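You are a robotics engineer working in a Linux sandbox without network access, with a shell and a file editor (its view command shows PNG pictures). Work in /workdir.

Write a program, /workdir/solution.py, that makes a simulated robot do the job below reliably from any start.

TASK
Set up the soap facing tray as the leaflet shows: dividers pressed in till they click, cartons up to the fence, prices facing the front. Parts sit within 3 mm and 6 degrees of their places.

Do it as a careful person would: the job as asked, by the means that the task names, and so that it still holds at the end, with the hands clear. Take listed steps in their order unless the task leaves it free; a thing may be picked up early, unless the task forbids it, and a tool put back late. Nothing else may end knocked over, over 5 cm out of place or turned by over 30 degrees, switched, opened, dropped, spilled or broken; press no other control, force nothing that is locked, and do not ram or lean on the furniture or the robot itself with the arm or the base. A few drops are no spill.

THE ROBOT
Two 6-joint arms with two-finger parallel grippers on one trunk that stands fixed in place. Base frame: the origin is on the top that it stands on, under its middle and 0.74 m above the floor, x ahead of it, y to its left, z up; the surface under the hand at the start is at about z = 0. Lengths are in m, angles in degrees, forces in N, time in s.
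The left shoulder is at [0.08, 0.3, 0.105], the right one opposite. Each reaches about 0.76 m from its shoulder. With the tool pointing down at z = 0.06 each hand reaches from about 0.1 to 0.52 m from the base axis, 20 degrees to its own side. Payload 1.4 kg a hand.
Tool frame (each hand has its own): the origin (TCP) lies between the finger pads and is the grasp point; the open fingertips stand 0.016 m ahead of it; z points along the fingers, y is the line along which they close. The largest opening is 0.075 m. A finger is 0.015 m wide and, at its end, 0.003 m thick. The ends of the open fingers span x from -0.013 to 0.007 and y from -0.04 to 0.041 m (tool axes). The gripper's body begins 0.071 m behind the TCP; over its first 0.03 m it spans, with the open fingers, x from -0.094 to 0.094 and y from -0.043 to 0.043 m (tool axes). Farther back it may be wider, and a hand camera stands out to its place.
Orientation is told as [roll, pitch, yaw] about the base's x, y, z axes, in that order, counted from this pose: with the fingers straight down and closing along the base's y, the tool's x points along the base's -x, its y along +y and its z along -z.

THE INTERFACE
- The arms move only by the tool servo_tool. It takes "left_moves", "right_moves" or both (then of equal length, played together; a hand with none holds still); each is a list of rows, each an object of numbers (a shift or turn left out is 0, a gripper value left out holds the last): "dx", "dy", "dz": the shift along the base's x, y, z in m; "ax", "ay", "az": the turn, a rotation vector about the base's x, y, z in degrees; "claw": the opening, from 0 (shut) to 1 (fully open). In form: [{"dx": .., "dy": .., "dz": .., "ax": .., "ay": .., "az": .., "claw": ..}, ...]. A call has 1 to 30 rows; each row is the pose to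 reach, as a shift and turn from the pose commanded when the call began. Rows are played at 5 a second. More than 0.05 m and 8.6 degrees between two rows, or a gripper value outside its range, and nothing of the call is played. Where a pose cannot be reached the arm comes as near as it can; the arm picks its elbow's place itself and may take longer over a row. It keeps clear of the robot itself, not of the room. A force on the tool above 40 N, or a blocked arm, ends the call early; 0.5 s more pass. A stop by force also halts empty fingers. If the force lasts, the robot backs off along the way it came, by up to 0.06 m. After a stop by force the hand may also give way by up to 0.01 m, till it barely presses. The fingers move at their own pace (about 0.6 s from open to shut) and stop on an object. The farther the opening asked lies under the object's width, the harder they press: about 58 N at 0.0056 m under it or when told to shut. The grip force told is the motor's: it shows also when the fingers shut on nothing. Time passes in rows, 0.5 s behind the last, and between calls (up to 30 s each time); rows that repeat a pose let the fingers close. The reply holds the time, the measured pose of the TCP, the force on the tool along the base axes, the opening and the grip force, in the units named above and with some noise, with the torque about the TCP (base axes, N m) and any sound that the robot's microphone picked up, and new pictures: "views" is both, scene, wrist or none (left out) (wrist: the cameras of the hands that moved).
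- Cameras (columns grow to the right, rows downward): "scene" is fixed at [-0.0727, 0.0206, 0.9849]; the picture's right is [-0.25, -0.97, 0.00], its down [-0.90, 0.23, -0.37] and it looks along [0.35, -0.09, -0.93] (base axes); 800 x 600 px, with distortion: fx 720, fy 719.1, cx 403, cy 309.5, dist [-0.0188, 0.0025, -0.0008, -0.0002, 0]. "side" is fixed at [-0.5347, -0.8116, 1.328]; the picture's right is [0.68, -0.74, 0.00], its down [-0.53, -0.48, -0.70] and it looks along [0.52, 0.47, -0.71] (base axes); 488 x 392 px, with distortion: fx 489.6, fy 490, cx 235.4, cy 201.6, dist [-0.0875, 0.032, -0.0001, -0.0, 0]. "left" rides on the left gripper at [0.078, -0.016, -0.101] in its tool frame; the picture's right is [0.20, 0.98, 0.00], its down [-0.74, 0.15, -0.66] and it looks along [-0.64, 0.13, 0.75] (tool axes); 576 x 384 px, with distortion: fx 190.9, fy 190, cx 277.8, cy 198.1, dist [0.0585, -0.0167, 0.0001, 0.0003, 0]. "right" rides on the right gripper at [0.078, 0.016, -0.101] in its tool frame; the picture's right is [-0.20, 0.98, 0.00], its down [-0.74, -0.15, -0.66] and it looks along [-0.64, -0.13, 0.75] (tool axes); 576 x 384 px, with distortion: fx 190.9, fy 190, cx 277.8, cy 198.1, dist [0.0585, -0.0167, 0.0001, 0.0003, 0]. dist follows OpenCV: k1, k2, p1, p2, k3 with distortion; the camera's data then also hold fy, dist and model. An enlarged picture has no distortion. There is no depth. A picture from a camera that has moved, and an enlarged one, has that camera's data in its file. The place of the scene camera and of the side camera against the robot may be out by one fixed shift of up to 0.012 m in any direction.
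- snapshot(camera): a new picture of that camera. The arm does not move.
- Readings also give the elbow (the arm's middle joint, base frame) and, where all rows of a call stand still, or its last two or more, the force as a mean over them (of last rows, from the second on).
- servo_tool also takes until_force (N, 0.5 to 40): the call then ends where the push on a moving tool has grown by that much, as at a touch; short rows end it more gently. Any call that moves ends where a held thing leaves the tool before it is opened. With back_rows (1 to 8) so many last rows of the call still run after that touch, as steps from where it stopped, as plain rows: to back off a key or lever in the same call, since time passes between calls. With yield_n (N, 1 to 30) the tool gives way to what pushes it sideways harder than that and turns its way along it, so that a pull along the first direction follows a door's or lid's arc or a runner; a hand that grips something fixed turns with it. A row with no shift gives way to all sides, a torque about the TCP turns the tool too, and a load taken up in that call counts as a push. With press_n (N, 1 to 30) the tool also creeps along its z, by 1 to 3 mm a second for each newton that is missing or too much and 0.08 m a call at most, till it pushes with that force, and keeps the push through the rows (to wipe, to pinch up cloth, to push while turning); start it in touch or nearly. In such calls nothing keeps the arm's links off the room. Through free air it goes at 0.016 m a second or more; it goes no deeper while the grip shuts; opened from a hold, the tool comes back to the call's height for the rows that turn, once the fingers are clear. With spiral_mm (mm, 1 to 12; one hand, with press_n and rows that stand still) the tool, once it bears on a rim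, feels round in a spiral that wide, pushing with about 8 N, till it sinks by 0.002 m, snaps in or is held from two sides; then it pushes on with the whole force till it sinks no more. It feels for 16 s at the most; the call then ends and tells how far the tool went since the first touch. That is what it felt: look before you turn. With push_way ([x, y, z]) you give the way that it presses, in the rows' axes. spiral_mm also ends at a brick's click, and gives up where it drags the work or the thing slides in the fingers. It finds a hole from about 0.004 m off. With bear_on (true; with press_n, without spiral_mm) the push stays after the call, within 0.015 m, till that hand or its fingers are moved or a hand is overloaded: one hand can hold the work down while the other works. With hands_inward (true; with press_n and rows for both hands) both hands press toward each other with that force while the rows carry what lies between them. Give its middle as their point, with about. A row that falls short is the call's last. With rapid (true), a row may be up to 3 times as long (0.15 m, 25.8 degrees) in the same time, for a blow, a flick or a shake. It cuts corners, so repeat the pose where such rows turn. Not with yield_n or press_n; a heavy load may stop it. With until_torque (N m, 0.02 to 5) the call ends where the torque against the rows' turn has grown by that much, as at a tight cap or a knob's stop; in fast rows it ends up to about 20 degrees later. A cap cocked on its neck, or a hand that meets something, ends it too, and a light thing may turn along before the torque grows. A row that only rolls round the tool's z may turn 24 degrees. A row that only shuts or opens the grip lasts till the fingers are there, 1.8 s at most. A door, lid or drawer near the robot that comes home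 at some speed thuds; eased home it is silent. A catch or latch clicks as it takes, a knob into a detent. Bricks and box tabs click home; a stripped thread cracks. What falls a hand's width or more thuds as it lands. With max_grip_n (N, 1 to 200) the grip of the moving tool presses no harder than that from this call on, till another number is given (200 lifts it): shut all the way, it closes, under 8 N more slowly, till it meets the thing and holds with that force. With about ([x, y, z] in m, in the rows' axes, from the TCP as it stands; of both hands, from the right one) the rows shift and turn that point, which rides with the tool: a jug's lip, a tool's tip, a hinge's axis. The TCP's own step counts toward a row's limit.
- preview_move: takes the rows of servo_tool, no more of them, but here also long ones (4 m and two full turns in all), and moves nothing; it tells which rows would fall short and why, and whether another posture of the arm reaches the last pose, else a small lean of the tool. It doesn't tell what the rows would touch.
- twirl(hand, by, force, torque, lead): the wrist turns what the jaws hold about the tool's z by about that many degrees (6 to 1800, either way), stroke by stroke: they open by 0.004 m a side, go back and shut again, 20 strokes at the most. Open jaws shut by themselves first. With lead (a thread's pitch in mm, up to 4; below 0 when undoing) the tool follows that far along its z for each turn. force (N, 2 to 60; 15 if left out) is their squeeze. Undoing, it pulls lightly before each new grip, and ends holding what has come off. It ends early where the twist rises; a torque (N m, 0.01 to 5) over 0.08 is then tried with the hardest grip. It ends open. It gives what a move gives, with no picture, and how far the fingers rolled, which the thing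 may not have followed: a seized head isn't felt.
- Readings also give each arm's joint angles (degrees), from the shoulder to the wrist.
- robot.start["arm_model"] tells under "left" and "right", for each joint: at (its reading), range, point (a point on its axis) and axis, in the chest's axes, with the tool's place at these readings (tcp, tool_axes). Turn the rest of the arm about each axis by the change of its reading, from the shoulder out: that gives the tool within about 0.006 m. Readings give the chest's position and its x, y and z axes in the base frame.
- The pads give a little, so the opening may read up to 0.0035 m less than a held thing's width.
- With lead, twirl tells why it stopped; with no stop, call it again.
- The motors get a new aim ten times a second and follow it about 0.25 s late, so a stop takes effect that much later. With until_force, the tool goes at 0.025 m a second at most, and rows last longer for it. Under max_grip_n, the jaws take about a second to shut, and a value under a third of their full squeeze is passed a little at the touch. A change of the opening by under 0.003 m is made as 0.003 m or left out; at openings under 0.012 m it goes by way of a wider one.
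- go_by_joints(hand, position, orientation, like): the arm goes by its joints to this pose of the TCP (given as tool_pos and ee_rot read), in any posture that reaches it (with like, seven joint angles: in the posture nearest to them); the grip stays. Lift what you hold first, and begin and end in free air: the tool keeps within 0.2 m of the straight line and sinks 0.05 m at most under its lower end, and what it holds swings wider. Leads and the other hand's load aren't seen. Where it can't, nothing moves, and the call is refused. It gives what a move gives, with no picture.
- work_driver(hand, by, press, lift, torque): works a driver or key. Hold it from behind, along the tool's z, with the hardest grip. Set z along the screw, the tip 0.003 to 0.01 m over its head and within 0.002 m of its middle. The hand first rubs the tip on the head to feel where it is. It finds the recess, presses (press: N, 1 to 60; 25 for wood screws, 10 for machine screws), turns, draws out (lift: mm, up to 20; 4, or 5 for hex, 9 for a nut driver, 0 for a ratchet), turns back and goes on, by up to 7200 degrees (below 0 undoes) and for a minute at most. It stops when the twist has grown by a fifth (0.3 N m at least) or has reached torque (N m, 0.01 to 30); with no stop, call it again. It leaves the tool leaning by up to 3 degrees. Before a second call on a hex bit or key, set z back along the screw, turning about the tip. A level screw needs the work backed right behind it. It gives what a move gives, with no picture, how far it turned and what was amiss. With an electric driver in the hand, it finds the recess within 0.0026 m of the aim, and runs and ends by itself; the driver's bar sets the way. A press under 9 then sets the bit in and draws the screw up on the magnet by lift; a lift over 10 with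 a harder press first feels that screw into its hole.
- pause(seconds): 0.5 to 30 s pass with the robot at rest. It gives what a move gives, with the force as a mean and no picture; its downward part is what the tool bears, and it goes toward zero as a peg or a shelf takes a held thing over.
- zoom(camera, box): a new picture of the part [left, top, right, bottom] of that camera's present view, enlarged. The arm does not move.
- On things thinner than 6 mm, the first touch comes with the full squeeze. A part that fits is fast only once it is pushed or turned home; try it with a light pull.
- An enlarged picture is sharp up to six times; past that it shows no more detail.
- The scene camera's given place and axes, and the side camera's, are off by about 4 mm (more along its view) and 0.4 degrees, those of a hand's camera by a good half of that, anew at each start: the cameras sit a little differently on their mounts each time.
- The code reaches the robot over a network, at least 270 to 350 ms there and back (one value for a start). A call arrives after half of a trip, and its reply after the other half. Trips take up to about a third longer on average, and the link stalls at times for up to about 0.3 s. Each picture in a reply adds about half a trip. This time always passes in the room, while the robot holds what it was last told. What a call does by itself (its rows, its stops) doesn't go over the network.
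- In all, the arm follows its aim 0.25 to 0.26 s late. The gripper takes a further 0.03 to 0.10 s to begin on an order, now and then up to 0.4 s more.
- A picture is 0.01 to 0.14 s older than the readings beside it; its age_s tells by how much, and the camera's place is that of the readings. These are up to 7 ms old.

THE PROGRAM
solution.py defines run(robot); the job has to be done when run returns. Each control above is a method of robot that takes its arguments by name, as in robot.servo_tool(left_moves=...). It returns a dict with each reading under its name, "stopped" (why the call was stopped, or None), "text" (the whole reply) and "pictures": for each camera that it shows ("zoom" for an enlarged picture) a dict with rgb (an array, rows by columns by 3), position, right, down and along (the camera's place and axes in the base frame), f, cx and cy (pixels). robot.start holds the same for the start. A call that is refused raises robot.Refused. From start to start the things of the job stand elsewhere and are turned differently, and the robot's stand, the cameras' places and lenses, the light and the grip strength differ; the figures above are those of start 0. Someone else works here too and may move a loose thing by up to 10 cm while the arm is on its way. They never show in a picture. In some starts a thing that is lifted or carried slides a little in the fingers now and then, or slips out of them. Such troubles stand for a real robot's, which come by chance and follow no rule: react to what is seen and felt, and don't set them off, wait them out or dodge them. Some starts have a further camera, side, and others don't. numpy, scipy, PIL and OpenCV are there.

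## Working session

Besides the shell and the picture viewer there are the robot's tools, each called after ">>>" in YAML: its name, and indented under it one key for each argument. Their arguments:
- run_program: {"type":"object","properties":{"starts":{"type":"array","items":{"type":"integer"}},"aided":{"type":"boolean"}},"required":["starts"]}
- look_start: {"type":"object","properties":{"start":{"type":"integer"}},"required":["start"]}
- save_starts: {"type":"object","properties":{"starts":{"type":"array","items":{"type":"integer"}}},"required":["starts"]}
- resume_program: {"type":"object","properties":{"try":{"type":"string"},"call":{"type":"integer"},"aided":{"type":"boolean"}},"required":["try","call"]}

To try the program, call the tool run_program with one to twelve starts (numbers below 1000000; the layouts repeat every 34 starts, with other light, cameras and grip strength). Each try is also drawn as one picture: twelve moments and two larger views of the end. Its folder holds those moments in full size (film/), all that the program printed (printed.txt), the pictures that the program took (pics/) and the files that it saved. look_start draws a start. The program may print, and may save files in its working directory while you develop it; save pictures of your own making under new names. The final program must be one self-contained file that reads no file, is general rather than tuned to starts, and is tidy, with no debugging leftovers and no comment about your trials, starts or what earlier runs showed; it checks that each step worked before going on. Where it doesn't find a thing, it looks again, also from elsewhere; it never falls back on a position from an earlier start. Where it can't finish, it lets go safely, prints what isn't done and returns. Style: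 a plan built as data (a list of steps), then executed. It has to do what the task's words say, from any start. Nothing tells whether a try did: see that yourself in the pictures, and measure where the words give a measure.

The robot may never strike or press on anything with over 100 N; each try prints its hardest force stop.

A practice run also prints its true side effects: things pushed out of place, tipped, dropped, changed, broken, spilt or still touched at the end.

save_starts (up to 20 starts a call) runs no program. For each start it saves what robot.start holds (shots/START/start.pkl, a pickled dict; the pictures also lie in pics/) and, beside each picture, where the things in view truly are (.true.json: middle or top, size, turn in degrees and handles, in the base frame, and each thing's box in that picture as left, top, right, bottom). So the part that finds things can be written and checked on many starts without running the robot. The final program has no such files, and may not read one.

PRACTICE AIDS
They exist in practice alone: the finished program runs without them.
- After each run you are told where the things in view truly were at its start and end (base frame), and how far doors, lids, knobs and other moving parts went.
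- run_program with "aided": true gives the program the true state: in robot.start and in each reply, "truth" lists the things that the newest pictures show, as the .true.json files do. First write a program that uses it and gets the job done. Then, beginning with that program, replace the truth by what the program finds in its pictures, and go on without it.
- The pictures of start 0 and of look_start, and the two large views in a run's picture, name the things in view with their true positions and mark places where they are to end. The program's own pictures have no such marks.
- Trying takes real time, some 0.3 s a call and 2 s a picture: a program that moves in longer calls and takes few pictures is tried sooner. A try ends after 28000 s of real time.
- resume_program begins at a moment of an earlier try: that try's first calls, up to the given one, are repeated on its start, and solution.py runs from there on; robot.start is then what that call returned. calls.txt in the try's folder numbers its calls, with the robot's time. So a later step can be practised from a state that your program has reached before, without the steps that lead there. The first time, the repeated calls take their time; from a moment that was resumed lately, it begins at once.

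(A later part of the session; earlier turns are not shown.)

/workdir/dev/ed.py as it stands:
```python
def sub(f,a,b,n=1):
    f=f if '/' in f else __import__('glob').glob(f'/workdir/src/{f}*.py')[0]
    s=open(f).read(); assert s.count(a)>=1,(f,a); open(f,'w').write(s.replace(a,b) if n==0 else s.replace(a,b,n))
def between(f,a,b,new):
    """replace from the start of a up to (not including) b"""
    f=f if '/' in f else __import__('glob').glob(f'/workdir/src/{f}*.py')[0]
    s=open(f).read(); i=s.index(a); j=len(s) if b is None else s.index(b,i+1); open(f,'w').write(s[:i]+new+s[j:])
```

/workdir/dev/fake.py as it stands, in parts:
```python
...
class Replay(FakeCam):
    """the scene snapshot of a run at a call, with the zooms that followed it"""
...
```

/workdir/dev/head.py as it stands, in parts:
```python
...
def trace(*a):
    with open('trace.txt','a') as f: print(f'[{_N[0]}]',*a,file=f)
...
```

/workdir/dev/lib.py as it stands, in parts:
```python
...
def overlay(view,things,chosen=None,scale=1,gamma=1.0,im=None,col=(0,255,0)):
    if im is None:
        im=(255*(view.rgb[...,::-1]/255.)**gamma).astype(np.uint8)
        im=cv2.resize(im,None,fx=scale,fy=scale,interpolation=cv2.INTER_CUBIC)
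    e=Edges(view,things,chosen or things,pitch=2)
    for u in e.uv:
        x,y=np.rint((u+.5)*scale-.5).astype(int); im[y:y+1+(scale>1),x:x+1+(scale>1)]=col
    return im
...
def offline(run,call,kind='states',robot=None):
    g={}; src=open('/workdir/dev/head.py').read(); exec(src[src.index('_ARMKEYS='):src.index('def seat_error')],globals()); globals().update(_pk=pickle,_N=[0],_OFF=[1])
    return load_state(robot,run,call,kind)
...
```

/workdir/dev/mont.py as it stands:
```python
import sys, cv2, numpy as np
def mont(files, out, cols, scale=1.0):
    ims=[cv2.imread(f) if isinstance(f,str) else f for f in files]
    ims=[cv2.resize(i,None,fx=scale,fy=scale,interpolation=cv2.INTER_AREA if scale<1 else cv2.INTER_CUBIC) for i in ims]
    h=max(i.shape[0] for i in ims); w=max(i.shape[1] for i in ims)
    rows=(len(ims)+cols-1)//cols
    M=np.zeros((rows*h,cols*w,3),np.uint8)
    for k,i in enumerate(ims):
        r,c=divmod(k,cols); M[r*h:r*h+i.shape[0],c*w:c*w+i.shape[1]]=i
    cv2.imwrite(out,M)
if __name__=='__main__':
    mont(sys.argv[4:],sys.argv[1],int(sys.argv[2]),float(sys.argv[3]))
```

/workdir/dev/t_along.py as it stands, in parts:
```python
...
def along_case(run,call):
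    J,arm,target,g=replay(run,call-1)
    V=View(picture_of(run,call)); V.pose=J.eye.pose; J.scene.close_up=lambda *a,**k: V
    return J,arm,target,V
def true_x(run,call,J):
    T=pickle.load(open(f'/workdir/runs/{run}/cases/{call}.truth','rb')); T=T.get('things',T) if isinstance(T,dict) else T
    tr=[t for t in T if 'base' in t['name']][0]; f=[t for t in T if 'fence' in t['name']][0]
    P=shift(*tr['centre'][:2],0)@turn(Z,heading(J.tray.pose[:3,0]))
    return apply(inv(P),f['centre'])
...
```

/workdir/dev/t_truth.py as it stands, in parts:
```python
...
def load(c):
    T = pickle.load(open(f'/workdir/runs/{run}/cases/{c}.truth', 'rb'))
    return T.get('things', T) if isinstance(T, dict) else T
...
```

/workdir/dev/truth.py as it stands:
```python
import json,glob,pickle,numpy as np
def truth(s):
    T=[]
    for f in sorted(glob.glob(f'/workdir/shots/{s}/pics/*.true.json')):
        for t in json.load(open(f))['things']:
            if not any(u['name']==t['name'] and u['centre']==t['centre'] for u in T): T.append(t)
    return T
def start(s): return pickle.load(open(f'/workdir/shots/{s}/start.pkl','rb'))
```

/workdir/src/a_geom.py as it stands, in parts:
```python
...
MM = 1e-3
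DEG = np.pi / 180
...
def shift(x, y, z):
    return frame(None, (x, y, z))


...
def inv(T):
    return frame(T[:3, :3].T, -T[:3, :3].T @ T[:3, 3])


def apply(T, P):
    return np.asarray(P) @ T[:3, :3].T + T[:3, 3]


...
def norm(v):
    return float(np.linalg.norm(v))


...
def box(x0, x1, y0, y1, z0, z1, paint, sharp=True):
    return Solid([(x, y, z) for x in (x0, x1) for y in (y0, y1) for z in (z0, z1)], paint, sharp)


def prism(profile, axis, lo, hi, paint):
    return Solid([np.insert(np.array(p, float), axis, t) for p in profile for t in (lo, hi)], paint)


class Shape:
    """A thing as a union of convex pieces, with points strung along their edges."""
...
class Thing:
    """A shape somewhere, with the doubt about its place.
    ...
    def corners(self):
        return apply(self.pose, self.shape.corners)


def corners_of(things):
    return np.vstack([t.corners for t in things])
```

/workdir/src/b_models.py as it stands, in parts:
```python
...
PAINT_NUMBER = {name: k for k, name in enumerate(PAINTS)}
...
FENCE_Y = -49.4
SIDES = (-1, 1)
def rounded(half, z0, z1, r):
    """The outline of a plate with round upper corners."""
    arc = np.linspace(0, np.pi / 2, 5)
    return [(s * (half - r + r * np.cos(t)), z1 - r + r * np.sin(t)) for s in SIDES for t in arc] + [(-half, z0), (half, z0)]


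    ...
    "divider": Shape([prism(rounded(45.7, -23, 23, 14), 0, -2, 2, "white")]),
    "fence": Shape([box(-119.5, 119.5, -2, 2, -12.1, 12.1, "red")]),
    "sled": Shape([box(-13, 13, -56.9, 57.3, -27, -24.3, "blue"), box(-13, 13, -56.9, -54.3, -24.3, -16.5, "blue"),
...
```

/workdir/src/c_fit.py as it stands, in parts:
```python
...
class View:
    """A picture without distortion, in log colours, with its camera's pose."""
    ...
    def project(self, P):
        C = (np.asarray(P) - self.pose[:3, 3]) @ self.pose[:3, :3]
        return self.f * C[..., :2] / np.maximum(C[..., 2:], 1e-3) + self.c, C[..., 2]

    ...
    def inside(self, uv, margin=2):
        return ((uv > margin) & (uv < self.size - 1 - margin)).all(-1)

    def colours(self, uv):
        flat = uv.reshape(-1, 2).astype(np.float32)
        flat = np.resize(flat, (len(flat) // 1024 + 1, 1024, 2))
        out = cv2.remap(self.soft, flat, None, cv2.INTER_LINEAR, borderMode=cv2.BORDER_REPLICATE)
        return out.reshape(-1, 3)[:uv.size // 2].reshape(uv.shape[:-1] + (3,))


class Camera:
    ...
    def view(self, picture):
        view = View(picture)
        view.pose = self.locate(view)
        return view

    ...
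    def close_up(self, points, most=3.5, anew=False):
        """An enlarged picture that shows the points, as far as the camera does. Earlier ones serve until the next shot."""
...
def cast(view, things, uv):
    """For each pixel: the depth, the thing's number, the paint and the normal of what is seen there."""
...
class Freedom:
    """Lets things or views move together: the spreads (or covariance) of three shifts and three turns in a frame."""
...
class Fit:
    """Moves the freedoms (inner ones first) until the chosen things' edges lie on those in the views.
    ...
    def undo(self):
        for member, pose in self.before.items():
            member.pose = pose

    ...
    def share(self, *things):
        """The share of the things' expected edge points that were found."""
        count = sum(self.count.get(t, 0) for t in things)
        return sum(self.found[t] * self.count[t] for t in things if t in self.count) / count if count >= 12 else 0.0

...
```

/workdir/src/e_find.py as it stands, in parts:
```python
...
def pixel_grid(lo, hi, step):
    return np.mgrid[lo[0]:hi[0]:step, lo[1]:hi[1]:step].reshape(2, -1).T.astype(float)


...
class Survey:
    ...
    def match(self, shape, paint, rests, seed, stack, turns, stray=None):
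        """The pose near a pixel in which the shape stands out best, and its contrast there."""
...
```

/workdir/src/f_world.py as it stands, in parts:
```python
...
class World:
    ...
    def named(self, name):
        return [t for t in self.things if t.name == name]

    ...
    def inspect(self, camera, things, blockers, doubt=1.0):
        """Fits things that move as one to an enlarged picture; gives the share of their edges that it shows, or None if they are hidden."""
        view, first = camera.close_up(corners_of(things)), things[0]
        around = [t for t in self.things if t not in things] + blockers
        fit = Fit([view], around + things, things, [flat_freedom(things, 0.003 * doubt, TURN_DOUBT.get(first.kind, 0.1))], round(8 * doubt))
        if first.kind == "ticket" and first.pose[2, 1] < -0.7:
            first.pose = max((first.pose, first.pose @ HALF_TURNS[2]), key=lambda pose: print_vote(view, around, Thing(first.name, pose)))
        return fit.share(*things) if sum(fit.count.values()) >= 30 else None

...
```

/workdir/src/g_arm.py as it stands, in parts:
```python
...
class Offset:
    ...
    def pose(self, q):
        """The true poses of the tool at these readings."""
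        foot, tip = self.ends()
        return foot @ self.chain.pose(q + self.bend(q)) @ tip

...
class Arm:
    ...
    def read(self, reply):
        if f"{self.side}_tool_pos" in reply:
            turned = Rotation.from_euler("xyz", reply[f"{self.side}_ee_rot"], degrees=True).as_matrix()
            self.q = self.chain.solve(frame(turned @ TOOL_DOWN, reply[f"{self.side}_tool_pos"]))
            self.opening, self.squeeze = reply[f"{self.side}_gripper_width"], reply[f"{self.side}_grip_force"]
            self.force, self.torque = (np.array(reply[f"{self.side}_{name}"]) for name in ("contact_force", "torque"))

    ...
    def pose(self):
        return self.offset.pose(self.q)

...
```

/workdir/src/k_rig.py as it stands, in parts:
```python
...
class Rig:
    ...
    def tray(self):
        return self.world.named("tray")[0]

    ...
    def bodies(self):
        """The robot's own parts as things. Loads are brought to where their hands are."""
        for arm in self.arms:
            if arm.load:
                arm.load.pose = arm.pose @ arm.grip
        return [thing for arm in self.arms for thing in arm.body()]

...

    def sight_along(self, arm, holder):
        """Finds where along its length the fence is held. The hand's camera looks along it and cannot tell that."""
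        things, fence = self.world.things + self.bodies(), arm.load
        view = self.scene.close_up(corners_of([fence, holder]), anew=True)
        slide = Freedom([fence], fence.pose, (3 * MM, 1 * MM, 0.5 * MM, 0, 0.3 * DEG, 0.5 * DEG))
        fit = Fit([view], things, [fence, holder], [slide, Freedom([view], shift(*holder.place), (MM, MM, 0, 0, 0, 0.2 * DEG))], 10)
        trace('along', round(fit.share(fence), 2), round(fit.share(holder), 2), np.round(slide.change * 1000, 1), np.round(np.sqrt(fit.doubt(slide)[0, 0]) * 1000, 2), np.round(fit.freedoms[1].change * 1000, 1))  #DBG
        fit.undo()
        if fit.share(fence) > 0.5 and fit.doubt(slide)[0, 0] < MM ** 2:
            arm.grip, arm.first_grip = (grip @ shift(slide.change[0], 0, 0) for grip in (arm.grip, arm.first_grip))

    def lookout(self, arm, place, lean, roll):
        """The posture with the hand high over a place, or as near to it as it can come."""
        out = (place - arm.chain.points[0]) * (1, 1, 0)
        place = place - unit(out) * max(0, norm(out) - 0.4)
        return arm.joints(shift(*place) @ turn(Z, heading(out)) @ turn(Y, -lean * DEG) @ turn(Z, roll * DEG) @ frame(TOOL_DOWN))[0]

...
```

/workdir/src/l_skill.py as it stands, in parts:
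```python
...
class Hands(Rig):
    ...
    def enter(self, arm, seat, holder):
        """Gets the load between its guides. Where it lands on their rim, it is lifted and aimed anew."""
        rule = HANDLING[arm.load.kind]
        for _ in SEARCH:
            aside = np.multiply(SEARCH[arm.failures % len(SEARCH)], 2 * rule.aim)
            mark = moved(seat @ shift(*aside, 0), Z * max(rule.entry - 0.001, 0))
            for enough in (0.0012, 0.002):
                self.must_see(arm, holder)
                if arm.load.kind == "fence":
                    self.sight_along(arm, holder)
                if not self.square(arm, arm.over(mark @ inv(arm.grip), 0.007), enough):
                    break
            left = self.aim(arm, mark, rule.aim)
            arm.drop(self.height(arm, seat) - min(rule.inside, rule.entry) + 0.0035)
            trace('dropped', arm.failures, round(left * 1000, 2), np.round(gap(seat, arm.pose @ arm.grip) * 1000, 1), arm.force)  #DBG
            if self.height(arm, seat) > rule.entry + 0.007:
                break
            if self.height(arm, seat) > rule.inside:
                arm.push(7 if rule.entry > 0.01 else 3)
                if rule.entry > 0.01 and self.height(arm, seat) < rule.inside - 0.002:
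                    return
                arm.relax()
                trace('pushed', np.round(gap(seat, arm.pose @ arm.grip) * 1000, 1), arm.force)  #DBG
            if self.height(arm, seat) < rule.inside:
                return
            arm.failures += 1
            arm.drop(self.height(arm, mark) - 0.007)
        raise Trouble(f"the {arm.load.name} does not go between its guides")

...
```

```bash
cd /workdir && export OMP_NUM_THREADS=1; cat > dev/t_along3.py <<'EOF'
from lib import *
def end_offset(view, around, fence, side):
    reach = np.arange(-8, 8.1, 0.25) * MM
    tip = fence.shape.corners[fence.shape.corners[:, 0] * side > 0]
    outline = view.project(apply(fence.pose, np.vstack([tip + X * d for d in reach[[0, -1]]])))[0]
    uv = np.mgrid[tuple(slice(lo, hi, 0.5) for lo, hi in zip(outline.min(0), outline.max(0)))].reshape(2, -1).T
    depth, _, paint, _ = cast(view, around, uv)
    shifted = [cast(view, [Thing("fence", fence.pose @ shift(side * d, 0, 0), fence.shape)], uv) for d in reach]
    covered = np.array([(owner == 0) & (near < depth) for near, owner, _, _ in shifted])
    swept = covered[-1] & ~covered[0] & (paint != PAINT_NUMBER["red"]) & view.inside(uv)
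    if swept.sum()<10: return None
    covered, red = covered[:, swept], view.colours(uv[swept]) @ (1, -1, 0)
    count = covered.sum(1)
    gain = covered @ (red - red.mean()) / np.sqrt(np.maximum(count * (len(red) - count), 1) ) / max(red.std(),1)
    k=int(np.argmax(gain))
    px=(np.diff(count)[max(k-6,0):k+6]).sum()/4/3
    return side*reach[k]*1000, gain[k], px, red[covered[k]].mean()-red[~covered[k]].mean()
if __name__=='__main__':
  C=pickle.load(open('/tmp/along.pkl','rb'))
  for r,r2 in eval(sys.argv[1]):
    prof=rounded(119.5,-12.1+r2,12.1,r)+[(s*(119.5-r2),-12.1) for s in SIDES]
    shape=Shape([prism(prof,1,-2,2,'red')]); E=[]
    for c in C:
        V=View(c['picture']); V.pose=c['pose']; fence,tray=c['fence'],c['tray']; things=c['things']; fence.shape=shape
        if 'aligned' not in c:
            c['x0']=apply(inv(tray.pose),fence.place)[0]
            fit=Fit([V],things,[fence,tray],[Freedom([fence],fence.pose,(0,MM,.5*MM,0,.3*DEG,.5*DEG)),Freedom([V],shift(*tray.place),(MM,MM,0,0,0,.2*DEG))],10); c['aligned']=V.pose; c['share']=fit.share(fence)
        V.pose=c['aligned']; around=[t for t in things if t is not fence]
        x0=apply(inv(tray.pose),fence.place)[0]; sgn=np.sign(fence.pose[:3,0]@tray.pose[:3,0])
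        res=[end_offset(V,around,fence,s) for s in SIDES]
        e=[(x0-c['true'][0])*1000+sgn*q[0] if q else np.nan for q in res]
        E+=[(x,x*s*sgn) for x,q,s in zip(e,res,SIDES) if q and q[1]>.7 and q[2]>1.5]
        if len(sys.argv)>2: print(c['run'],c['call'],f"{c['share']:.2f} before {(x0-c['true'][0])*1000:+.1f}",[None if q is None else (round(float(x),1),np.round(q[1:],2).tolist()) for x,q in zip(e,res)])
    E=np.array(E); print(r,r2,len(E),'mean',E.mean(0),'sd',E.std(0),'max',np.abs(E[:,0]).max())
EOF
cd dev; time python t_along3.py '[(3,0.1)]' x
```

```text
023_start3 302 0.77 before +1.0 [(-1.2, [0.92, 57.42, 75.92]), None]
023_start3 308 0.78 before +1.1 [(-0.4, [0.93, 57.58, 78.28]), None]
023_start4 400 0.93 before +1.5 [None, (0.8, [0.94, 44.17, 76.16])]
024_start13 406 0.85 before +0.4 [(-6.9, [0.07, 13.25, 0.15]), (0.6, [0.95, 65.42, 77.76])]
024_start13 409 0.91 before +1.0 [(-6.5, [0.15, 4.42, 0.34]), (1.3, [0.94, 65.0, 72.22])]
024_start21 340 0.80 before +1.8 [(0.6, [0.87, 51.5, 66.34]), None]
024_start21 346 0.81 before +1.8 [(-0.2, [0.84, 51.17, 65.14]), None]
025_start13 329 0.89 before +0.3 [(-7.2, [0.08, 24.08, 0.19]), (1.0, [0.94, 65.0, 75.85])]
025_start13 347 0.89 before -0.4 [(7.6, [0.0, 0.0, nan]), (1.3, [0.94, 65.92, 71.8])]
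025_start13 351 0.83 before +0.8 [(-6.5, [0.07, 21.58, 0.14]), (1.8, [0.94, 64.75, 70.56])]
025_start24 306 0.81 before -1.3 [None, (-0.0, [0.85, 65.75, 79.27])]
025_start24 312 0.81 before -0.5 [None, (0.2, [0.87, 66.67, 80.05])]
026_start30 288 0.94 before -0.2 [None, (0.1, [0.94, 46.5, 79.82])]
026_start30 292 0.93 before +0.2 [None, (0.4, [0.93, 45.83, 77.17])]
026_start6 273 0.92 before -0.9 [None, (0.4, [0.93, 47.58, 64.64])]
026_start6 277 0.82 before -1.1 [None, (0.1, [0.92, 46.08, 61.53])]
027_start41 405 0.87 before +0.3 [(0.5, [0.82, 38.42, 61.44]), (-0.5, [0.86, 27.67, 62.12])]
027_start41 410 0.88 before -0.6 [(-0.1, [0.8, 38.5, 59.16]), (-1.1, [0.84, 28.42, 59.53])]
027_start45 276 0.95 before +0.9 [None, (1.4, [0.94, 37.67, 86.75])]
027_start45 280 0.92 before -1.2 [None, (1.0, [0.93, 36.17, 86.13])]
027_start53 481 0.84 before -0.3 [None, (-0.0, [0.94, 44.83, 82.79])]
027_start53 484 0.90 before +0.7 [None, (0.2, [0.95, 44.08, 82.39])]
027_start61 353 0.94 before -0.3 [None, (0.5, [0.93, 36.0, 78.76])]
027_start61 358 0.91 before +1.5 [None, (0.3, [0.93, 36.58, 71.48])]
028_start44 365 0.81 before +0.2 [None, (1.5, [0.94, 44.33, 81.22])]
028_start44 371 0.95 before +1.2 [None, (1.7, [0.94, 45.0, 79.13])]
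028_start46 331 0.77 before +2.6 [None, (0.8, [0.95, 44.33, 78.78])]
028_start48 439 0.87 before +1.3 [None, (0.6, [0.93, 35.42, 73.82])]
028_start48 445 0.93 before +1.0 [None, (1.2, [0.93, 35.25, 70.51])]
028_start49 320 0.90 before +1.2 [(0.2, [0.93, 46.0, 77.94]), None]
028_start49 325 0.92 before +1.1 [(0.3, [0.93, 44.33, 78.75]), None]
028_start51 433 0.71 before -2.9 [(-1.1, [0.93, 14.5, 90.21]), None]
028_start51 437 0.80 before +1.1 [(-0.4, [0.94, 14.33, 87.73]), None]
028_start52 311 0.93 before +0.5 [(-0.5, [0.93, 47.08, 71.82]), (0.7, [0.95, 47.58, 81.13])]
028_start54 396 0.86 before +0.7 [(-1.1, [0.96, 44.58, 87.33]), None]
030_start35 356 0.81 before -0.2 [None, (0.5, [0.94, 34.83, 75.55])]
030_start35 362 0.84 before +0.5 [None, (0.8, [0.94, 34.25, 78.93])]
030_start46 306 0.80 before +5.2 [(-0.6, [0.84, 50.92, 79.16]), (0.2, [0.92, 42.83, 78.68])]
030_start46 309 0.87 before +3.7 [(-1.3, [0.88, 49.67, 82.43]), (-0.3, [0.95, 33.33, 86.06])]
030_start50 379 0.94 before -1.6 [None, (0.9, [0.91, 23.5, 83.48])]
030_start50 385 0.92 before -1.3 [None, (0.4, [0.9, 22.83, 78.51])]
030_start56 353 0.89 before +1.4 [None, (0.9, [0.93, 34.67, 88.39])]
030_start56 359 0.88 before +1.7 [None, (0.9, [0.94, 34.0, 90.77])]
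030_start57 455 0.86 before +0.0 [(-0.5, [0.93, 40.17, 95.46]), (0.8, [0.95, 41.67, 99.32])]
030_start59 295 0.76 before -0.1 [(-1.1, [0.93, 12.83, 80.38]), None]
030_start59 301 0.80 before +0.8 [(-1.7, [0.92, 12.92, 80.74]), None]
030_start60 336 0.76 before -2.7 [None, (-0.2, [0.93, 49.75, 83.6])]
030_start60 342 0.93 before -0.9 [None, (-0.1, [0.94, 48.75, 84.31])]
030_start62 294 0.89 before -0.7 [None, (0.8, [0.92, 32.33, 71.85])]
030_start62 297 0.89 before +0.3 [None, (-0.2, [0.94, 31.17, 72.26])]
030_start63 331 0.93 before -1.7 [(-1.0, [0.92, 29.17, 69.56]), None]
030_start63 335 0.86 before -1.6 [(-1.4, [0.92, 29.33, 68.11]), None]
030_start65 300 0.87 before +1.4 [(0.7, [0.94, 45.25, 76.2]), None]
030_start65 306 0.83 before +1.4 [(0.2, [0.94, 44.08, 75.44]), None]
030_start66 302 0.89 before +1.5 [None, (0.8, [0.91, 10.58, 78.44])]
030_start67 282 0.79 before +1.8 [None, (0.3, [0.93, 18.75, 94.07])]
030_start67 285 0.81 before +3.8 [None, (0.3, [0.92, 20.25, 89.58])]
030_start67 1404 0.29 before +71.8 [None, (79.8, [0.0, 9.17, nan])]
030_start67 1538 0.41 before +70.9 [None, (78.9, [0.0, 10.0, nan])]
030_start67 1576 0.40 before +71.0 [None, (79.0, [0.0, 10.17, nan])]
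030_start67 1626 0.38 before +71.0 [None, (63.0, [0.0, 9.92, nan])]
030_start67 1682 0.42 before +70.4 [None, (78.4, [0.0, 9.42, nan])]
030_start67 1728 0.39 before +70.0 [None, (78.0, [0.0, 10.25, nan])]
3 0.1 63 mean [0.2  0.59] sd [0.8  0.58] max 1.7878710180728339/workdir/dev/t_along3.py:17: RuntimeWarning: Mean of empty slice.
  return side*reach[k]*1000, gain[k], px, red[covered[k]].mean()-red[~covered[k]].mean()
numpy/_core/_methods.py:144: RuntimeWarning: invalid value encountered in scalar divide
  ret = ret.dtype.type(ret / rcount)

real	0m39.929s
user	0m19.460s
sys	0m0.792s
```

```bash
cd /workdir && export OMP_NUM_THREADS=1; sed -n 14,88p src/f_world.py; cat dev/ed.py; cat dev/t_seat2.py
```

```text
    return Shape([Solid(apply(pose, s.corners) / MM, s.paint) for name, pose in parts for s in SHAPES[name].solids])


UPRIGHT, ON_BACK, ON_FACE = np.eye(4), turn(X, -np.pi / 2), turn(X, np.pi / 2)
HALF_TURNS = [turn(axis, np.pi) for axis in (Z, X, Y)]
SIX_SIDES = [UPRIGHT, ON_BACK, ON_FACE, turn(Y, -np.pi / 2), turn(Y, np.pi / 2), HALF_TURNS[1]]

# What comes as one: its name, the paint to look for, that paint's area from above, and its members.
GROUPS = [
    ("tray", "plate", 0.03, [("tray", UPRIGHT)]),
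    ("stand", "red", 0.002, [("stand", UPRIGHT), ("fence", shift(0, 0, 0.0225))]),
    ("rack", "wood", 0.015, [("rack", UPRIGHT)] + [("divider", shift(x * MM, 0, 0.033)) for x in RACK_SLOTS]),
    ("rail", "wood", 0.006, [("rail", UPRIGHT)])]

# The parts by paint: name, how many, and how they lie if they come loose.
LOOSE = {
    "blue": [("sled", 3, [UPRIGHT])], "white": [("divider", 4, [])], "red": [("fence", 1, [])],
    **{paint: [(f"{paint} carton", 2, [UPRIGHT]), (f"{paint} ticket", 1, [ON_BACK])] for paint in LANES}}
# The slots that take a part: the holder, and the part's middle there (mm).
SLOTS = {"divider": [("tray", (x, 3.4, 33)) for x in SOCKETS] + [("rack", (x, 0, 33)) for x in RACK_SLOTS],
         "fence": [("stand", (0, 0, 22.5))]}
# The turns after which a part has nearly the same outline, but is another way round.
MISTAKABLE = {"divider": HALF_TURNS[1:2], "fence": [], "carton": HALF_TURNS[1:2], "sled": [], "ticket": HALF_TURNS}
ASTRAY_DOUBT = np.array([3 * MM] * 3 + [5 * DEG] * 3)
TURN_DOUBT = {"tray": 0.02, "stand": 0.02, "rail": 0.02, "rack": 0.03, "fence": 0.03, "sled": 0.05, "divider": 0.05}


def empty_slots(name, things):
    """The poses that a part can have in empty slots, each with its holder."""
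    slots = [(holder.pose @ shift(*np.array(at) * MM), holder) for owner, at in SLOTS.get(name, ()) for holder in things if holder.name == owner]
    return [(pose, holder) for pose, holder in slots if all(norm(t.place - pose[:3, 3]) > 0.015 for t in things if t.name == name)]


def paint_share(camera, around, thing):
    """The share of the thing's upper faces that shows in its paint, of what should show."""
    paint, view = thing.shape.solids[0].paint, camera.close_up(thing.corners)
    uv = view.project(thing.corners)[0]
    uv = pixel_grid(uv.min(0), uv.max(0), 2)
    _, owner, paints, normal = cast(view, [thing] + around, uv)
    uv = uv[(owner == 0) & (paints == PAINT_NUMBER[paint]) & (normal[:, 2] > 0.7) & view.inside(uv)]
    return (Survey.classify(tone(view.colours(uv))[None] - camera.table)[paint] > 0.4).mean() if len(uv) > 20 else 0.7


def print_vote(view, around, ticket):
    """How well the face that a ticket turns to the camera agrees with its pose, from -1.5 to 1.5.

    Only the label has print, and the heavy print of the price lies in its lower half."""
    front = unit(ticket.place - view.pose[:3, 3]) @ ticket.pose[:3, 1]
    spots = np.mgrid[-13.5:14:1.5, :1, -6:6.1:1].transpose(1, 2, 3, 0)[:, 0] * MM - 5.3 * MM * np.sign(front) * Y
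    uv = view.project(apply(ticket.pose, spots))[0]
    seen = (cast(view, [ticket] + around, uv.reshape(-1, 2))[1] == 0).reshape(uv.shape[:2]) & view.inside(uv)
    seen, bright = seen & seen[:, ::-1], tone(view.colours(uv))[..., 0]
    if abs(front) < 0.25 or (seen[1:] & seen[:-1]).mean() < 0.25:
        return 0.0
    printed = np.clip((np.abs(np.diff(bright, axis=0))[seen[1:] & seen[:-1]].mean() - 0.055) / 0.035, -1, 1)
    upright = np.tanh((bright - bright[:, ::-1])[:, 6:][seen[:, 6:]].mean() / 0.12)
    return printed + 0.5 * upright if front > 0 else -printed


def best_fit(view, around, part, spread):
    """Fits a part, free to shift and turn, in each way round that it might be mistaken for. Earlier pictures keep their vote.

    Gives the share of its edges that show."""
    results = []
    for flip in [UPRIGHT] + MISTAKABLE[part.kind]:
        trial = Thing(part.name, part.pose @ flip)
        for scale in (1, 0.4):
            fit = Fit([view], around + [trial], [trial], [Freedom([trial], shift(*apply(trial.pose, trial.shape.middle)), scale * spread)], 6)
        share = fit.share(trial) * min(1.0, fit.count.get(trial, 0) / 60) + 0.02 + 0.03 * (trial.pose[2, 2] > 0.9)
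        vote = share + part.lead * (flip is UPRIGHT) + (0.18 * print_vote(view, around, trial) if part.kind == "ticket" else 0)
        results.append((vote, len(results), share, trial.pose))
    trace('   flips', part.name, round(part.lead, 2), np.round([r[2] for r in results], 2), np.round([r[0] for r in results], 2))  #DBG
    vote, k, share, part.pose = max(results)
    part.lead = min(0.2, vote - max((other[0] for other in results if other[1] != k), default=0))
    return share
def sub(f,a,b,n=1):
    f=f if '/' in f else __import__('glob').glob(f'/workdir/src/{f}*.py')[0]
    s=open(f).read(); assert s.count(a)>=1,(f,a); open(f,'w').write(s.replace(a,b) if n==0 else s.replace(a,b,n))
def between(f,a,b,new):
    """replace from the start of a up to (not including) b"""
    f=f if '/' in f else __import__('glob').glob(f'/workdir/src/{f}*.py')[0]
    s=open(f).read(); i=s.index(a); j=len(s) if b is None else s.index(b,i+1); open(f,'w').write(s[:i]+new+s[j:])
"""t_seat2.py run call(state) call(zoom) kind : found/missed edge points of seated parts in a scene zoom"""
import sys; A=sys.argv[1:]; sys.argv=['x','y','z']; sys.path.insert(0,'/workdir/dev')
from fake import *
J=offline(A[0],int(A[1]),robot=Replay); V=View(picture_of(A[0],int(A[2]))); V.pose=J.eye.pose
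im=cv2.resize(V.rgb[...,::-1],None,fx=2,fy=2,interpolation=cv2.INTER_CUBIC); raw=im.copy(); P=[]
for t in J.world.seated():
    if t.kind!=A[3]: continue
    fit=Fit([V],J.world.things+J.bodies(),[t],[flat_freedom([t],0.003,0.1)],8); e=fit.edges[0]; print(fit.share(t),len(e.uv),np.round(fit.freedoms[0].change*1000,1)); P.append(e.uv*2)
    for u,n in zip(e.uv,fit.near): cv2.circle(im,tuple(np.rint(u*2+.5).astype(int).tolist()),1,(0,255,0) if n>.2 else (0,0,255),-1)
P=np.vstack(P); (a,b),(c,d)=np.maximum(P.min(0)-40,0).astype(int),(P.max(0)+40).astype(int)
cv2.imwrite('/workdir/v/a.png',np.hstack([raw[b:d,a:c],im[b:d,a:c]]))
```

```bash
cd /workdir && export OMP_NUM_THREADS=1; grep -n "def pixel_grid" -A4 src/*.py; grep -n "def is_near" -A6 src/*.py; python - <<'EOF'
import sys; sys.path.insert(0,'dev')
from ed import *
sub('b_','''"fence": Shape([box(-119.5, 119.5, -2, 2, -12.1, 12.1, "red")]),''','''"fence": Shape([prism(rounded(120, -12.1, 12.1, 3), 1, -2, 2, "red")]),''')
sub('f_','''def best_fit(view,''','''def end_shift(view, around, fence, side, reach):
    """How far along the fence one of its ends lies from its place: where the outline best parts red from the rest.

    None if the view does not show that end clearly."""
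    steps = side * np.linspace(-reach, reach, 61)
    outline = view.project(apply(fence.pose, np.vstack([fence.shape.corners[fence.shape.corners[:, 0] * side > 0] + X * d for d in steps[[0, -1]]])))[0]
    uv = pixel_grid(outline.min(0), outline.max(0), norm(np.ptp(outline, axis=0)) / 120)
    depth, owner, paint, _ = cast(view, around, uv)
    bars = [cast(view, [Thing("fence", fence.pose @ shift(d, 0, 0))], uv) for d in steps]
    swept = (bars[-1][1] == 0) & (bars[0][1] < 0)
    hidden = np.isin(owner, [k for k, t in enumerate(around) if t.name in ("hand", "arm")]) | ~view.inside(uv)
    if swept.sum() < 100 or hidden[swept].mean() > 0.2:
        return None
    covered = np.array([(bar[1] == 0) & (bar[0] < depth) for bar in bars])
    used = swept & covered[-1] & ~hidden & (paint != PAINT_NUMBER["red"])
    if used.sum() < 100:
        return None
    covered, red = covered[:, used], view.colours(uv[used]) @ (1, -1, 0)
    count = covered.sum(1)
    likeness = covered @ (red - red.mean()) / np.sqrt(np.maximum(count * (len(red) - count), 1)) / max(red.std(), 12)
    trace('   end', side, round(likeness.max(), 2), round(steps[likeness.argmax()] * 1000, 1), used.sum())  #DBG
    return steps[likeness.argmax()] if likeness.max() > 0.7 else None


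def align_ends(view, around, fence, reach=9 * MM):
    """Slides the fence along to where its ends show, which its long edges cannot tell. Tells whether an end showed."""
    shifts = [d for side in SIDES if (d := end_shift(view, around, fence, side, reach)) is not None]
    if shifts:
        fence.pose = fence.pose @ shift(np.mean(shifts), 0, 0)
    return bool(shifts)


def best_fit(view,''')
sub('f_','''        if first.kind == "ticket" and first.pose[2, 1]''','''        if first.kind == "fence" and not align_ends(view, around, first) and align_ends(view, around, first, 0.1):
            align_ends(view, around, first)
        if first.kind == "ticket" and first.pose[2, 1]''')
between('k_','    def sight_along','    def lookout','''    def sight_along(self, arm):
        """Finds where along its length the fence is held. The hand's camera looks along it and cannot tell that."""
        fence, around = arm.load, [t for t in self.world.things if t is not arm.load] + self.bodies()
        view = self.scene.close_up(corners_of([fence, self.tray]), anew=True)
        across = Freedom([fence], fence.pose, (0, MM, 0.5 * MM, 0, 0.3 * DEG, 0.5 * DEG))
        fit = Fit([view], around + [fence], [fence, self.tray], [across, Freedom([view], shift(*self.tray.place), (MM, MM, 0, 0, 0, 0.2 * DEG))], 10)
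        thought = fence.pose
        if align_ends(view, around, fence):
            arm.grip, arm.first_grip = (grip @ inv(thought) @ fence.pose for grip in (arm.grip, arm.first_grip))
        trace('along', round(fit.share(fence), 2), round(fit.share(self.tray), 2), np.round((inv(thought) @ fence.pose)[:3, 3] * 1000, 1))  #DBG
        fit.undo()

''')
sub('l_','''                if arm.load.kind == "fence":
                    self.sight_along(arm, holder)''','''                if arm.load.kind == "fence" and holder is self.tray:
                    self.sight_along(arm)''')
EOF
cat > dev/t_along4.py <<'EOF'
"""held, seated and stand cases of the fence's ends"""
A=__import__('sys').argv[1:]
from t_along import *
if 'held' in A:
    E=[]
    for c in pickle.load(open('/tmp/along.pkl','rb')):
        if c['call']>1000: continue
        J,arm,holder,V=along_case(c['run'],c['call']); J.sight_along(arm); J.bodies()
        E.append((apply(inv(J.tray.pose),arm.load.place)-c['true'])[0]*1000)
    E=np.array(E); print(E,E.mean(),E.std())
if 'seated' in A:
  for d in sorted(glob.glob('/workdir/runs/02[4-8]*')+glob.glob('/workdir/runs/030*')):
    run=os.path.basename(d); L=open(d+'/trace.txt').read().split('\n'); out=[]
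    steps=[(int(m[1]),l) for l in L if (m:=re.match(r'\[(\d+)\] =====',l))]
    first=[k for k,(c,l) in enumerate(steps) if 'fence' in l]; tick=[k for k,(c,l) in enumerate(steps) if 'ticket' in l]
    if not first or not tick: continue
    for k in (first[0],tick[0],len(steps)-1):
        c=steps[k][0]; snap=max(int(l.split()[0]) for l in open(d+'/texts.txt') if int(l.split()[0])<=c and 'snapshot' in l[:20] and 'scene' in l[:40])
        J=offline(run,c,robot=Replay); R=Replay(run,snap); J.scene.call=lambda name,**a: getattr(R,name)(**a); J.scene.kept=[]
        if not J.world.named('fence') or any(a.load for a in J.arms): continue
        f=J.world.named('fence')[0]; x0=apply(inv(J.tray.pose),f.place); t=true_x(run,max(int(os.path.basename(p)[:-6]) for p in glob.glob(d+'/cases/*.truth') if int(os.path.basename(p)[:-6])<=c),J)
        t0=time.time(); s=J.world.inspect(J.scene,[f],J.bodies()); x1=apply(inv(J.tray.pose),f.place)
        out.append(f'{(x0-t)[0]*1000:+.1f}>{(x1-t)[0]*1000:+.1f} [x{x1[0]*1000:.1f} s{s or 0:.2f} {time.time()-t0:.1f}s]')
    print(run,*out)
EOF
cd dev; time python t_along4.py held seated
```

```text
src/e_find.py:20:def pixel_grid(lo, hi, step):
src/e_find.py-21-    return np.mgrid[lo[0]:hi[0]:step, lo[1]:hi[1]:step].reshape(2, -1).T.astype(float)
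src/e_find.py-22-
src/e_find.py-23-
src/e_find.py-24-def outline(view, thing, grow=0):
src/i_plan.py:65:def is_near(pose, seat):
src/i_plan.py-66-    """Whether a part stands in its seat but for a small shift or turn."""
src/i_plan.py-67-    d = gap(seat, pose)
src/i_plan.py-68-    return norm(d[:2]) < 0.012 and abs(d[2]) < 0.002 and norm(d[3:]) < 10 * DEG
src/i_plan.py-69-
src/i_plan.py-70-
src/i_plan.py-71-class Planner:
[-0.87  0.2   0.26  0.3   0.94  0.63  0.64  0.25  0.57  1.17 -0.34 -0.02 -0.18  0.18 -0.   -0.48 -0.02 -0.64  0.91  0.29 -0.55 -0.59  0.11 -0.33  0.83  1.42  0.46 -0.01  0.61  0.92  0.77 -0.55  0.19
  0.45 -0.54  0.05  0.15 -0.15 -0.75  0.43 -0.13  0.49  0.52  0.03 -0.66 -1.08 -0.65 -0.58  0.14 -0.62 -0.27 -0.99  1.17  0.7   0.34  0.03 -0.13] 0.08800945684482499 0.5794869970142246
024_start13 +0.5>+0.5 [x-33.8 s0.87 0.4s] +0.1>+0.2 [x-0.3 s0.89 0.2s] +0.1>+0.1 [x-0.4 s0.79 0.8s]
024_start21 +0.6>+0.6 [x8.7 s0.99 0.5s] -0.5>-0.7 [x-0.4 s0.88 0.3s] -0.4>-0.6 [x-0.3 s0.67 0.3s]
025_start13 +0.5>+0.6 [x-33.7 s0.86 0.8s] +0.8>+0.6 [x0.1 s0.87 0.6s] +0.4>+0.5 [x0.0 s0.77 0.3s]
025_start24 +0.5>+0.7 [x-16.9 s0.85 0.3s] -0.2>+0.3 [x0.4 s0.90 0.3s] +0.2>+0.2 [x0.3 s0.92 0.3s]
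026_start30 -0.5>-0.5 [x14.7 s0.88 0.5s] +0.2>+0.5 [x0.5 s0.88 0.5s] -0.0>+0.4 [x0.3 s0.60 0.4s]
026_start6 -0.5>-0.7 [x11.1 s0.90 0.5s] -0.9>-0.7 [x0.1 s0.81 0.7s] -0.4>-0.9 [x-0.1 s0.54 0.5s]
027_start41 -0.1>-0.2 [x31.1 s0.99 0.3s] -0.5>-0.2 [x-0.4 s0.97 0.4s] -0.0>+0.2 [x0.0 s0.81 0.3s]
027_start45 -1.0>-1.3 [x-3.9 s0.99 0.3s] -1.0>+0.5 [x0.6 s0.84 0.2s] -0.7>+0.6 [x0.7 s0.61 0.3s]
027_start53 +1.0>+0.9 [x-46.4 s0.99 0.4s] -0.1>-0.6 [x-0.4 s0.82 0.5s] -0.6>-1.2 [x-0.1 s0.77 0.4s]
027_start61 -0.2>-0.5 [x-56.8 s0.90 0.3s] -0.5>-0.8 [x-0.6 s0.85 0.3s] -1.4>-0.7 [x-0.4 s0.68 0.5s]
028_start44 -0.1>-0.1 [x-4.5 s0.97 0.4s] +0.6>+0.6 [x-0.3 s0.93 0.5s] +0.0>+0.3 [x-0.6 s0.64 0.3s]
028_start46 -0.7>-0.6 [x-9.6 s0.94 0.7s] +0.2>+0.1 [x0.3 s0.85 0.3s]
028_start48 +0.3>+0.3 [x21.6 s0.90 0.4s] +1.1>+0.5 [x-0.4 s0.87 0.6s] +0.4>-0.2 [x-0.2 s0.67 0.3s]
028_start49 -0.5>-0.5 [x-9.5 s0.89 0.3s] +1.4>+1.0 [x-0.5 s0.87 0.6s] +0.8>+0.2 [x-0.3 s0.61 0.5s]
028_start50 +0.1>-0.2 [x35.1 s0.97 0.5s] +0.6>-0.9 [x-0.6 s0.92 0.7s] +0.5>-0.9 [x-0.7 s0.91 0.6s]
028_start51 +0.1>+0.3 [x32.5 s0.92 0.2s] +0.1>+0.5 [x0.1 s0.83 0.7s] +0.6>+0.1 [x-0.3 s0.98 0.6s]
028_start52 -0.5>-0.4 [x-20.6 s0.99 0.8s] -0.8>-0.4 [x0.3 s0.98 0.5s] -0.2>+0.1 [x-0.2 s0.84 0.5s]
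028_start54 -0.3>-0.4 [x27.5 s0.85 0.5s] -0.3>-0.3 [x0.7 s0.95 0.6s] -1.2>-0.4 [x0.5 s0.81 0.3s]
030_start35 +1.0>+0.8 [x-13.9 s0.99 0.5s] -0.1>-0.1 [x0.4 s0.92 0.3s] +0.4>+0.1 [x0.6 s0.61 0.3s]
030_start46 -0.6>-0.5 [x-9.5 s0.93 0.4s] +0.5>-0.3 [x-0.1 s0.86 0.3s] -0.5>-0.7 [x0.5 s0.59 0.3s]
030_start50 +0.1>-0.2 [x35.1 s0.97 0.4s] +0.7>-0.2 [x0.1 s0.95 0.4s] -0.6>-0.7 [x-0.4 s0.81 0.2s]
030_start56 -0.2>-1.0 [x-39.0 s0.88 0.2s] +1.6>+0.8 [x0.4 s0.87 0.3s] +1.6>+0.7 [x0.2 s0.61 0.5s]
030_start57 +1.1>+1.0 [x-11.6 s0.51 0.4s] +0.2>-0.1 [x0.1 s0.96 0.7s] +0.6>+0.1 [x0.3 s0.95 0.2s]
030_start59 +0.3>+0.8 [x-6.9 s0.98 0.4s] -0.8>-0.4 [x0.3 s0.67 0.4s] -0.6>-0.4 [x0.2 s0.31 0.2s]
030_start60 -1.0>-0.9 [x-30.0 s0.91 0.6s] -0.8>-0.6 [x0.3 s0.96 0.2s] -1.0>-0.6 [x0.3 s0.91 0.3s]
030_start62 -0.9>-1.0 [x-24.6 s0.99 0.5s] +0.5>-0.4 [x-0.6 s0.88 0.6s] +0.3>-0.4 [x0.5 s0.69 0.2s]
030_start63 +0.3>+0.1 [x25.2 s0.98 0.2s] -0.0>-0.5 [x-0.4 s0.86 0.3s] -0.4>-0.6 [x-0.5 s0.61 0.6s]
030_start65 +0.0>-0.5 [x-27.0 s0.92 0.2s] +0.5>+0.3 [x-0.3 s0.89 0.2s] +0.7>+0.3 [x0.7 s0.62 0.2s]
030_start66 -0.0>+0.0 [x60.4 s0.99 0.2s] +0.4>-0.1 [x-0.1 s0.76 0.3s] +0.6>+0.0 [x0.0 s0.58 0.1s]
030_start67 -0.3>-1.0 [x22.3 s0.86 0.3s] +8.2>+8.1 [x1.9 s0.88 0.3s]
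real	2m9.336s
user	1m20.240s
sys	0m4.171s
```

```bash
cd /workdir/dev && export OMP_NUM_THREADS=1; cat > /tmp/t.py <<'EOF'
import sys; sys.path.insert(0,'/workdir/dev'); sys.argv=['a','b']
from t_along import *
run='030_start67'; c=300
snap=max(int(l.split()[0]) for l in open(f'/workdir/runs/{run}/texts.txt') if int(l.split()[0])<=c and 'snapshot' in l[:20] and 'scene' in l[:40])
J=offline(run,c,robot=Replay); R=Replay(run,snap); J.scene.call=lambda name,**a: getattr(R,name)(**a); J.scene.kept=[]
f=J.world.named('fence')[0]; print(apply(inv(J.tray.pose),J.eye.pose[:3,3]))
f.pose=J.tray.pose@shift(0,FENCE_Y*MM,.0275)
V=J.scene.close_up(f.corners); im=overlay(V,J.world.things,[f],scale=2)
print(J.world.inspect(J.scene,[f],J.bodies()),apply(inv(J.tray.pose),f.place)*1000)
cv2.imwrite('/tmp/a.png',im[100:1100,300:1300])
EOF
python /tmp/t.py
```

```text
[0.24 0.   1.06]
   end -1 0.0 -9.0 1555
   end 1 0.34 -8.1 1612
0.8711340206185567 [  1.62 -49.89  27.5 ]
```

View /tmp/a.png

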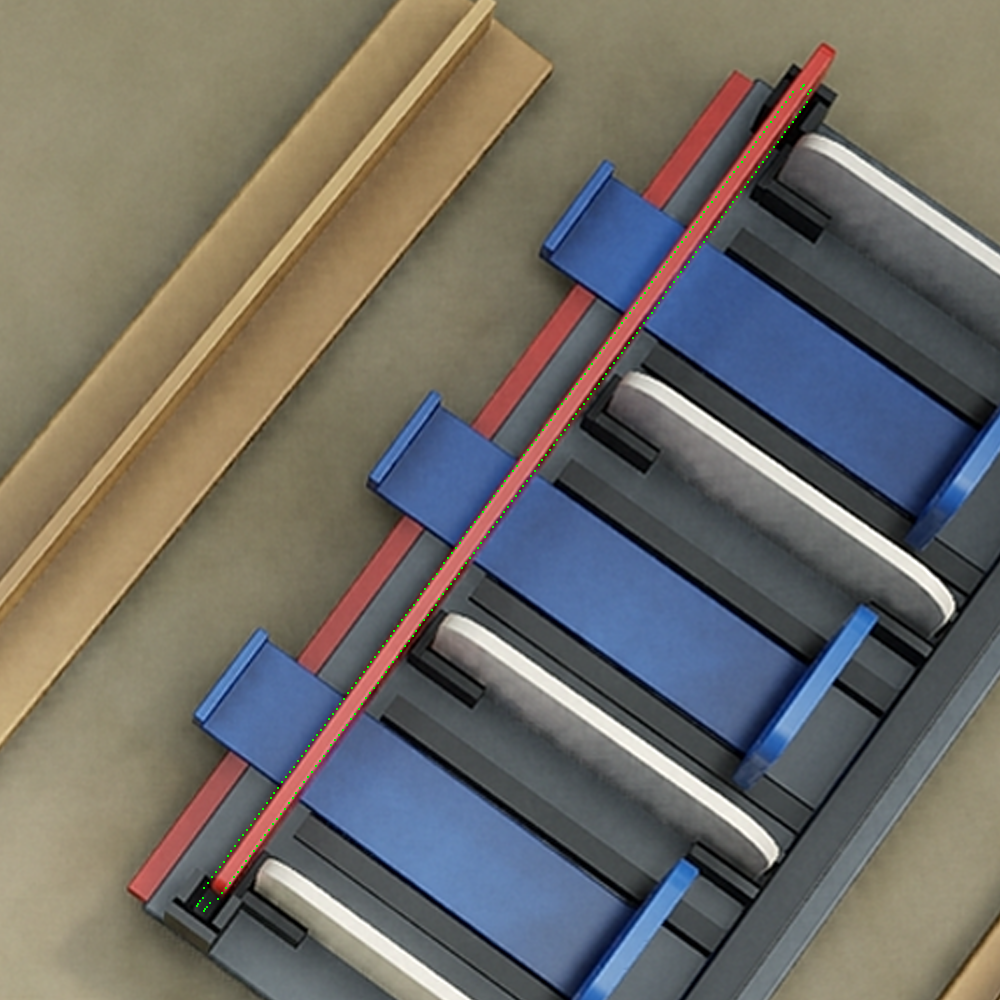

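```bash
cd /workdir && export OMP_NUM_THREADS=1; python - <<'EOF'
import sys; sys.path.insert(0,'dev')
from ed import *
between('f_','def end_shift','def align_ends','''def end_shift(view, around, fence, side, reach):
    """How far along the fence one of its ends lies from its place: where the outline best parts red from the rest.

    None if the view does not show that end clearly."""
    steps = side * np.linspace(-reach, reach, 61)
    bars = [Thing("fence", fence.pose @ shift(d, 0, 0)) for d in steps]
    span = view.project(corners_of([bars[0], bars[-1]])[np.tile(fence.shape.corners[:, 0] * side > 0, 2)])[0]
    uv = pixel_grid(span.min(0), span.max(0), np.sqrt(norm(np.ptp(span, axis=0))) / 12)
    uv = uv[view.inside(uv) & (cast(view, bars[-1:], uv)[1] == 0) & (cast(view, bars[:1], uv)[1] < 0)]
    depth, owner, paint, _ = cast(view, around, uv)
    hidden = np.isin(owner, [k for k, t in enumerate(around) if t.name in ("hand", "arm")])
    covered = np.array([cast(view, [bar], uv)[0] < depth for bar in bars])
    used = covered[-1] & ~hidden & (paint != PAINT_NUMBER["red"])
    if used.sum() < 100 or hidden.mean() > 0.2:
        return None
    covered, red = covered[:, used], view.colours(uv[used]) @ (1, -1, 0)
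    count = covered.sum(1)
    likeness = covered @ (red - red.mean()) / np.sqrt(np.maximum(count * (len(red) - count), 1)) / max(red.std(), 12)
    trace('   end', side, round(likeness.max(), 2), round(steps[likeness.argmax()] * 1000, 1), used.sum())  #DBG
    return steps[likeness.argmax()] if likeness.max() > 0.7 else None


''')
EOF
cd dev; python /tmp/t.py; cat >> /tmp/t.py <<'EOF'
for c in (1490,1930):
    c=min(int(os.path.basename(p)[:-4]) for p in glob.glob(f'/workdir/runs/{run}/states/[0-9]*.pkl') if int(os.path.basename(p)[:-4])>c-5)
    snap=max(int(l.split()[0]) for l in open(f'/workdir/runs/{run}/texts.txt') if int(l.split()[0])<=c and 'snapshot' in l[:20] and 'scene' in l[:40])
    J=offline(run,c,robot=Replay); R=Replay(run,snap); J.scene.call=lambda name,**a: getattr(R,name)(**a); J.scene.kept=[]
    f=J.world.named('fence')[0]; print(c,apply(inv(J.tray.pose),f.place)*1000,true_x(run,c,J)*1000)
    print(J.world.inspect(J.scene,[f],J.bodies()),apply(inv(J.tray.pose),f.place)*1000)
EOF
python /tmp/t.py | tail -16; python t_along4.py held x
```

```text
[0.24 0.   1.06]
   end -1 0.0 9.0 932
   end 1 0.32 -8.4 971
   end -1 0.9 -13.3 1199
   end 1 0.92 -10.0 1121
   end -1 0.92 -1.2 918
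   end 1 0.88 2.4 981
0.8711340206185567 [ -9.45 -49.98  27.5 ]
   end 1 0.88 2.4 981
0.8711340206185567 [ -9.45 -49.98  27.5 ]
1493 [ 20.31 122.77  22.57] [-49.74 121.29  22.  ]
   end -1 0.01 8.7 1388
   end 1 0.01 -1.5 1515
   end -1 0.07 56.7 1564
   end 1 0.9 -70.0 1571
   end 1 0.85 -1.8 1417
0.6523929471032746 [-51.61 120.66  22.44]
1933 [ 23.31 121.4   22.57] [-47.74 122.19  23.  ]
   end -1 0.01 8.7 1373
   end 1 0.0 -8.1 1489
   end -1 0.08 -50.0 1612
   end 1 0.92 -73.3 1522
   end 1 0.83 0.6 1396
0.6599496221662469 [-49.3  121.52  22.59]
[-0.57  0.2   0.26  0.3   0.94  0.63  0.64  0.25  0.57  1.17 -0.34 -0.02 -0.18  0.18 -0.   -0.48 -0.02 -0.64  0.91  0.59 -0.55 -0.59  0.11 -0.33  0.83  1.42  0.16 -0.01  0.61  0.62  0.77 -0.55  0.19
  0.45 -0.54  0.05  0.15 -0.15 -0.75  0.43 -0.13  0.49  0.52  0.03 -0.66 -1.08 -0.65 -0.58  0.14 -0.62 -0.57 -0.99  1.17  0.7   0.64  0.03 -0.13] 0.08800847797817926 0.5754501433699915
```

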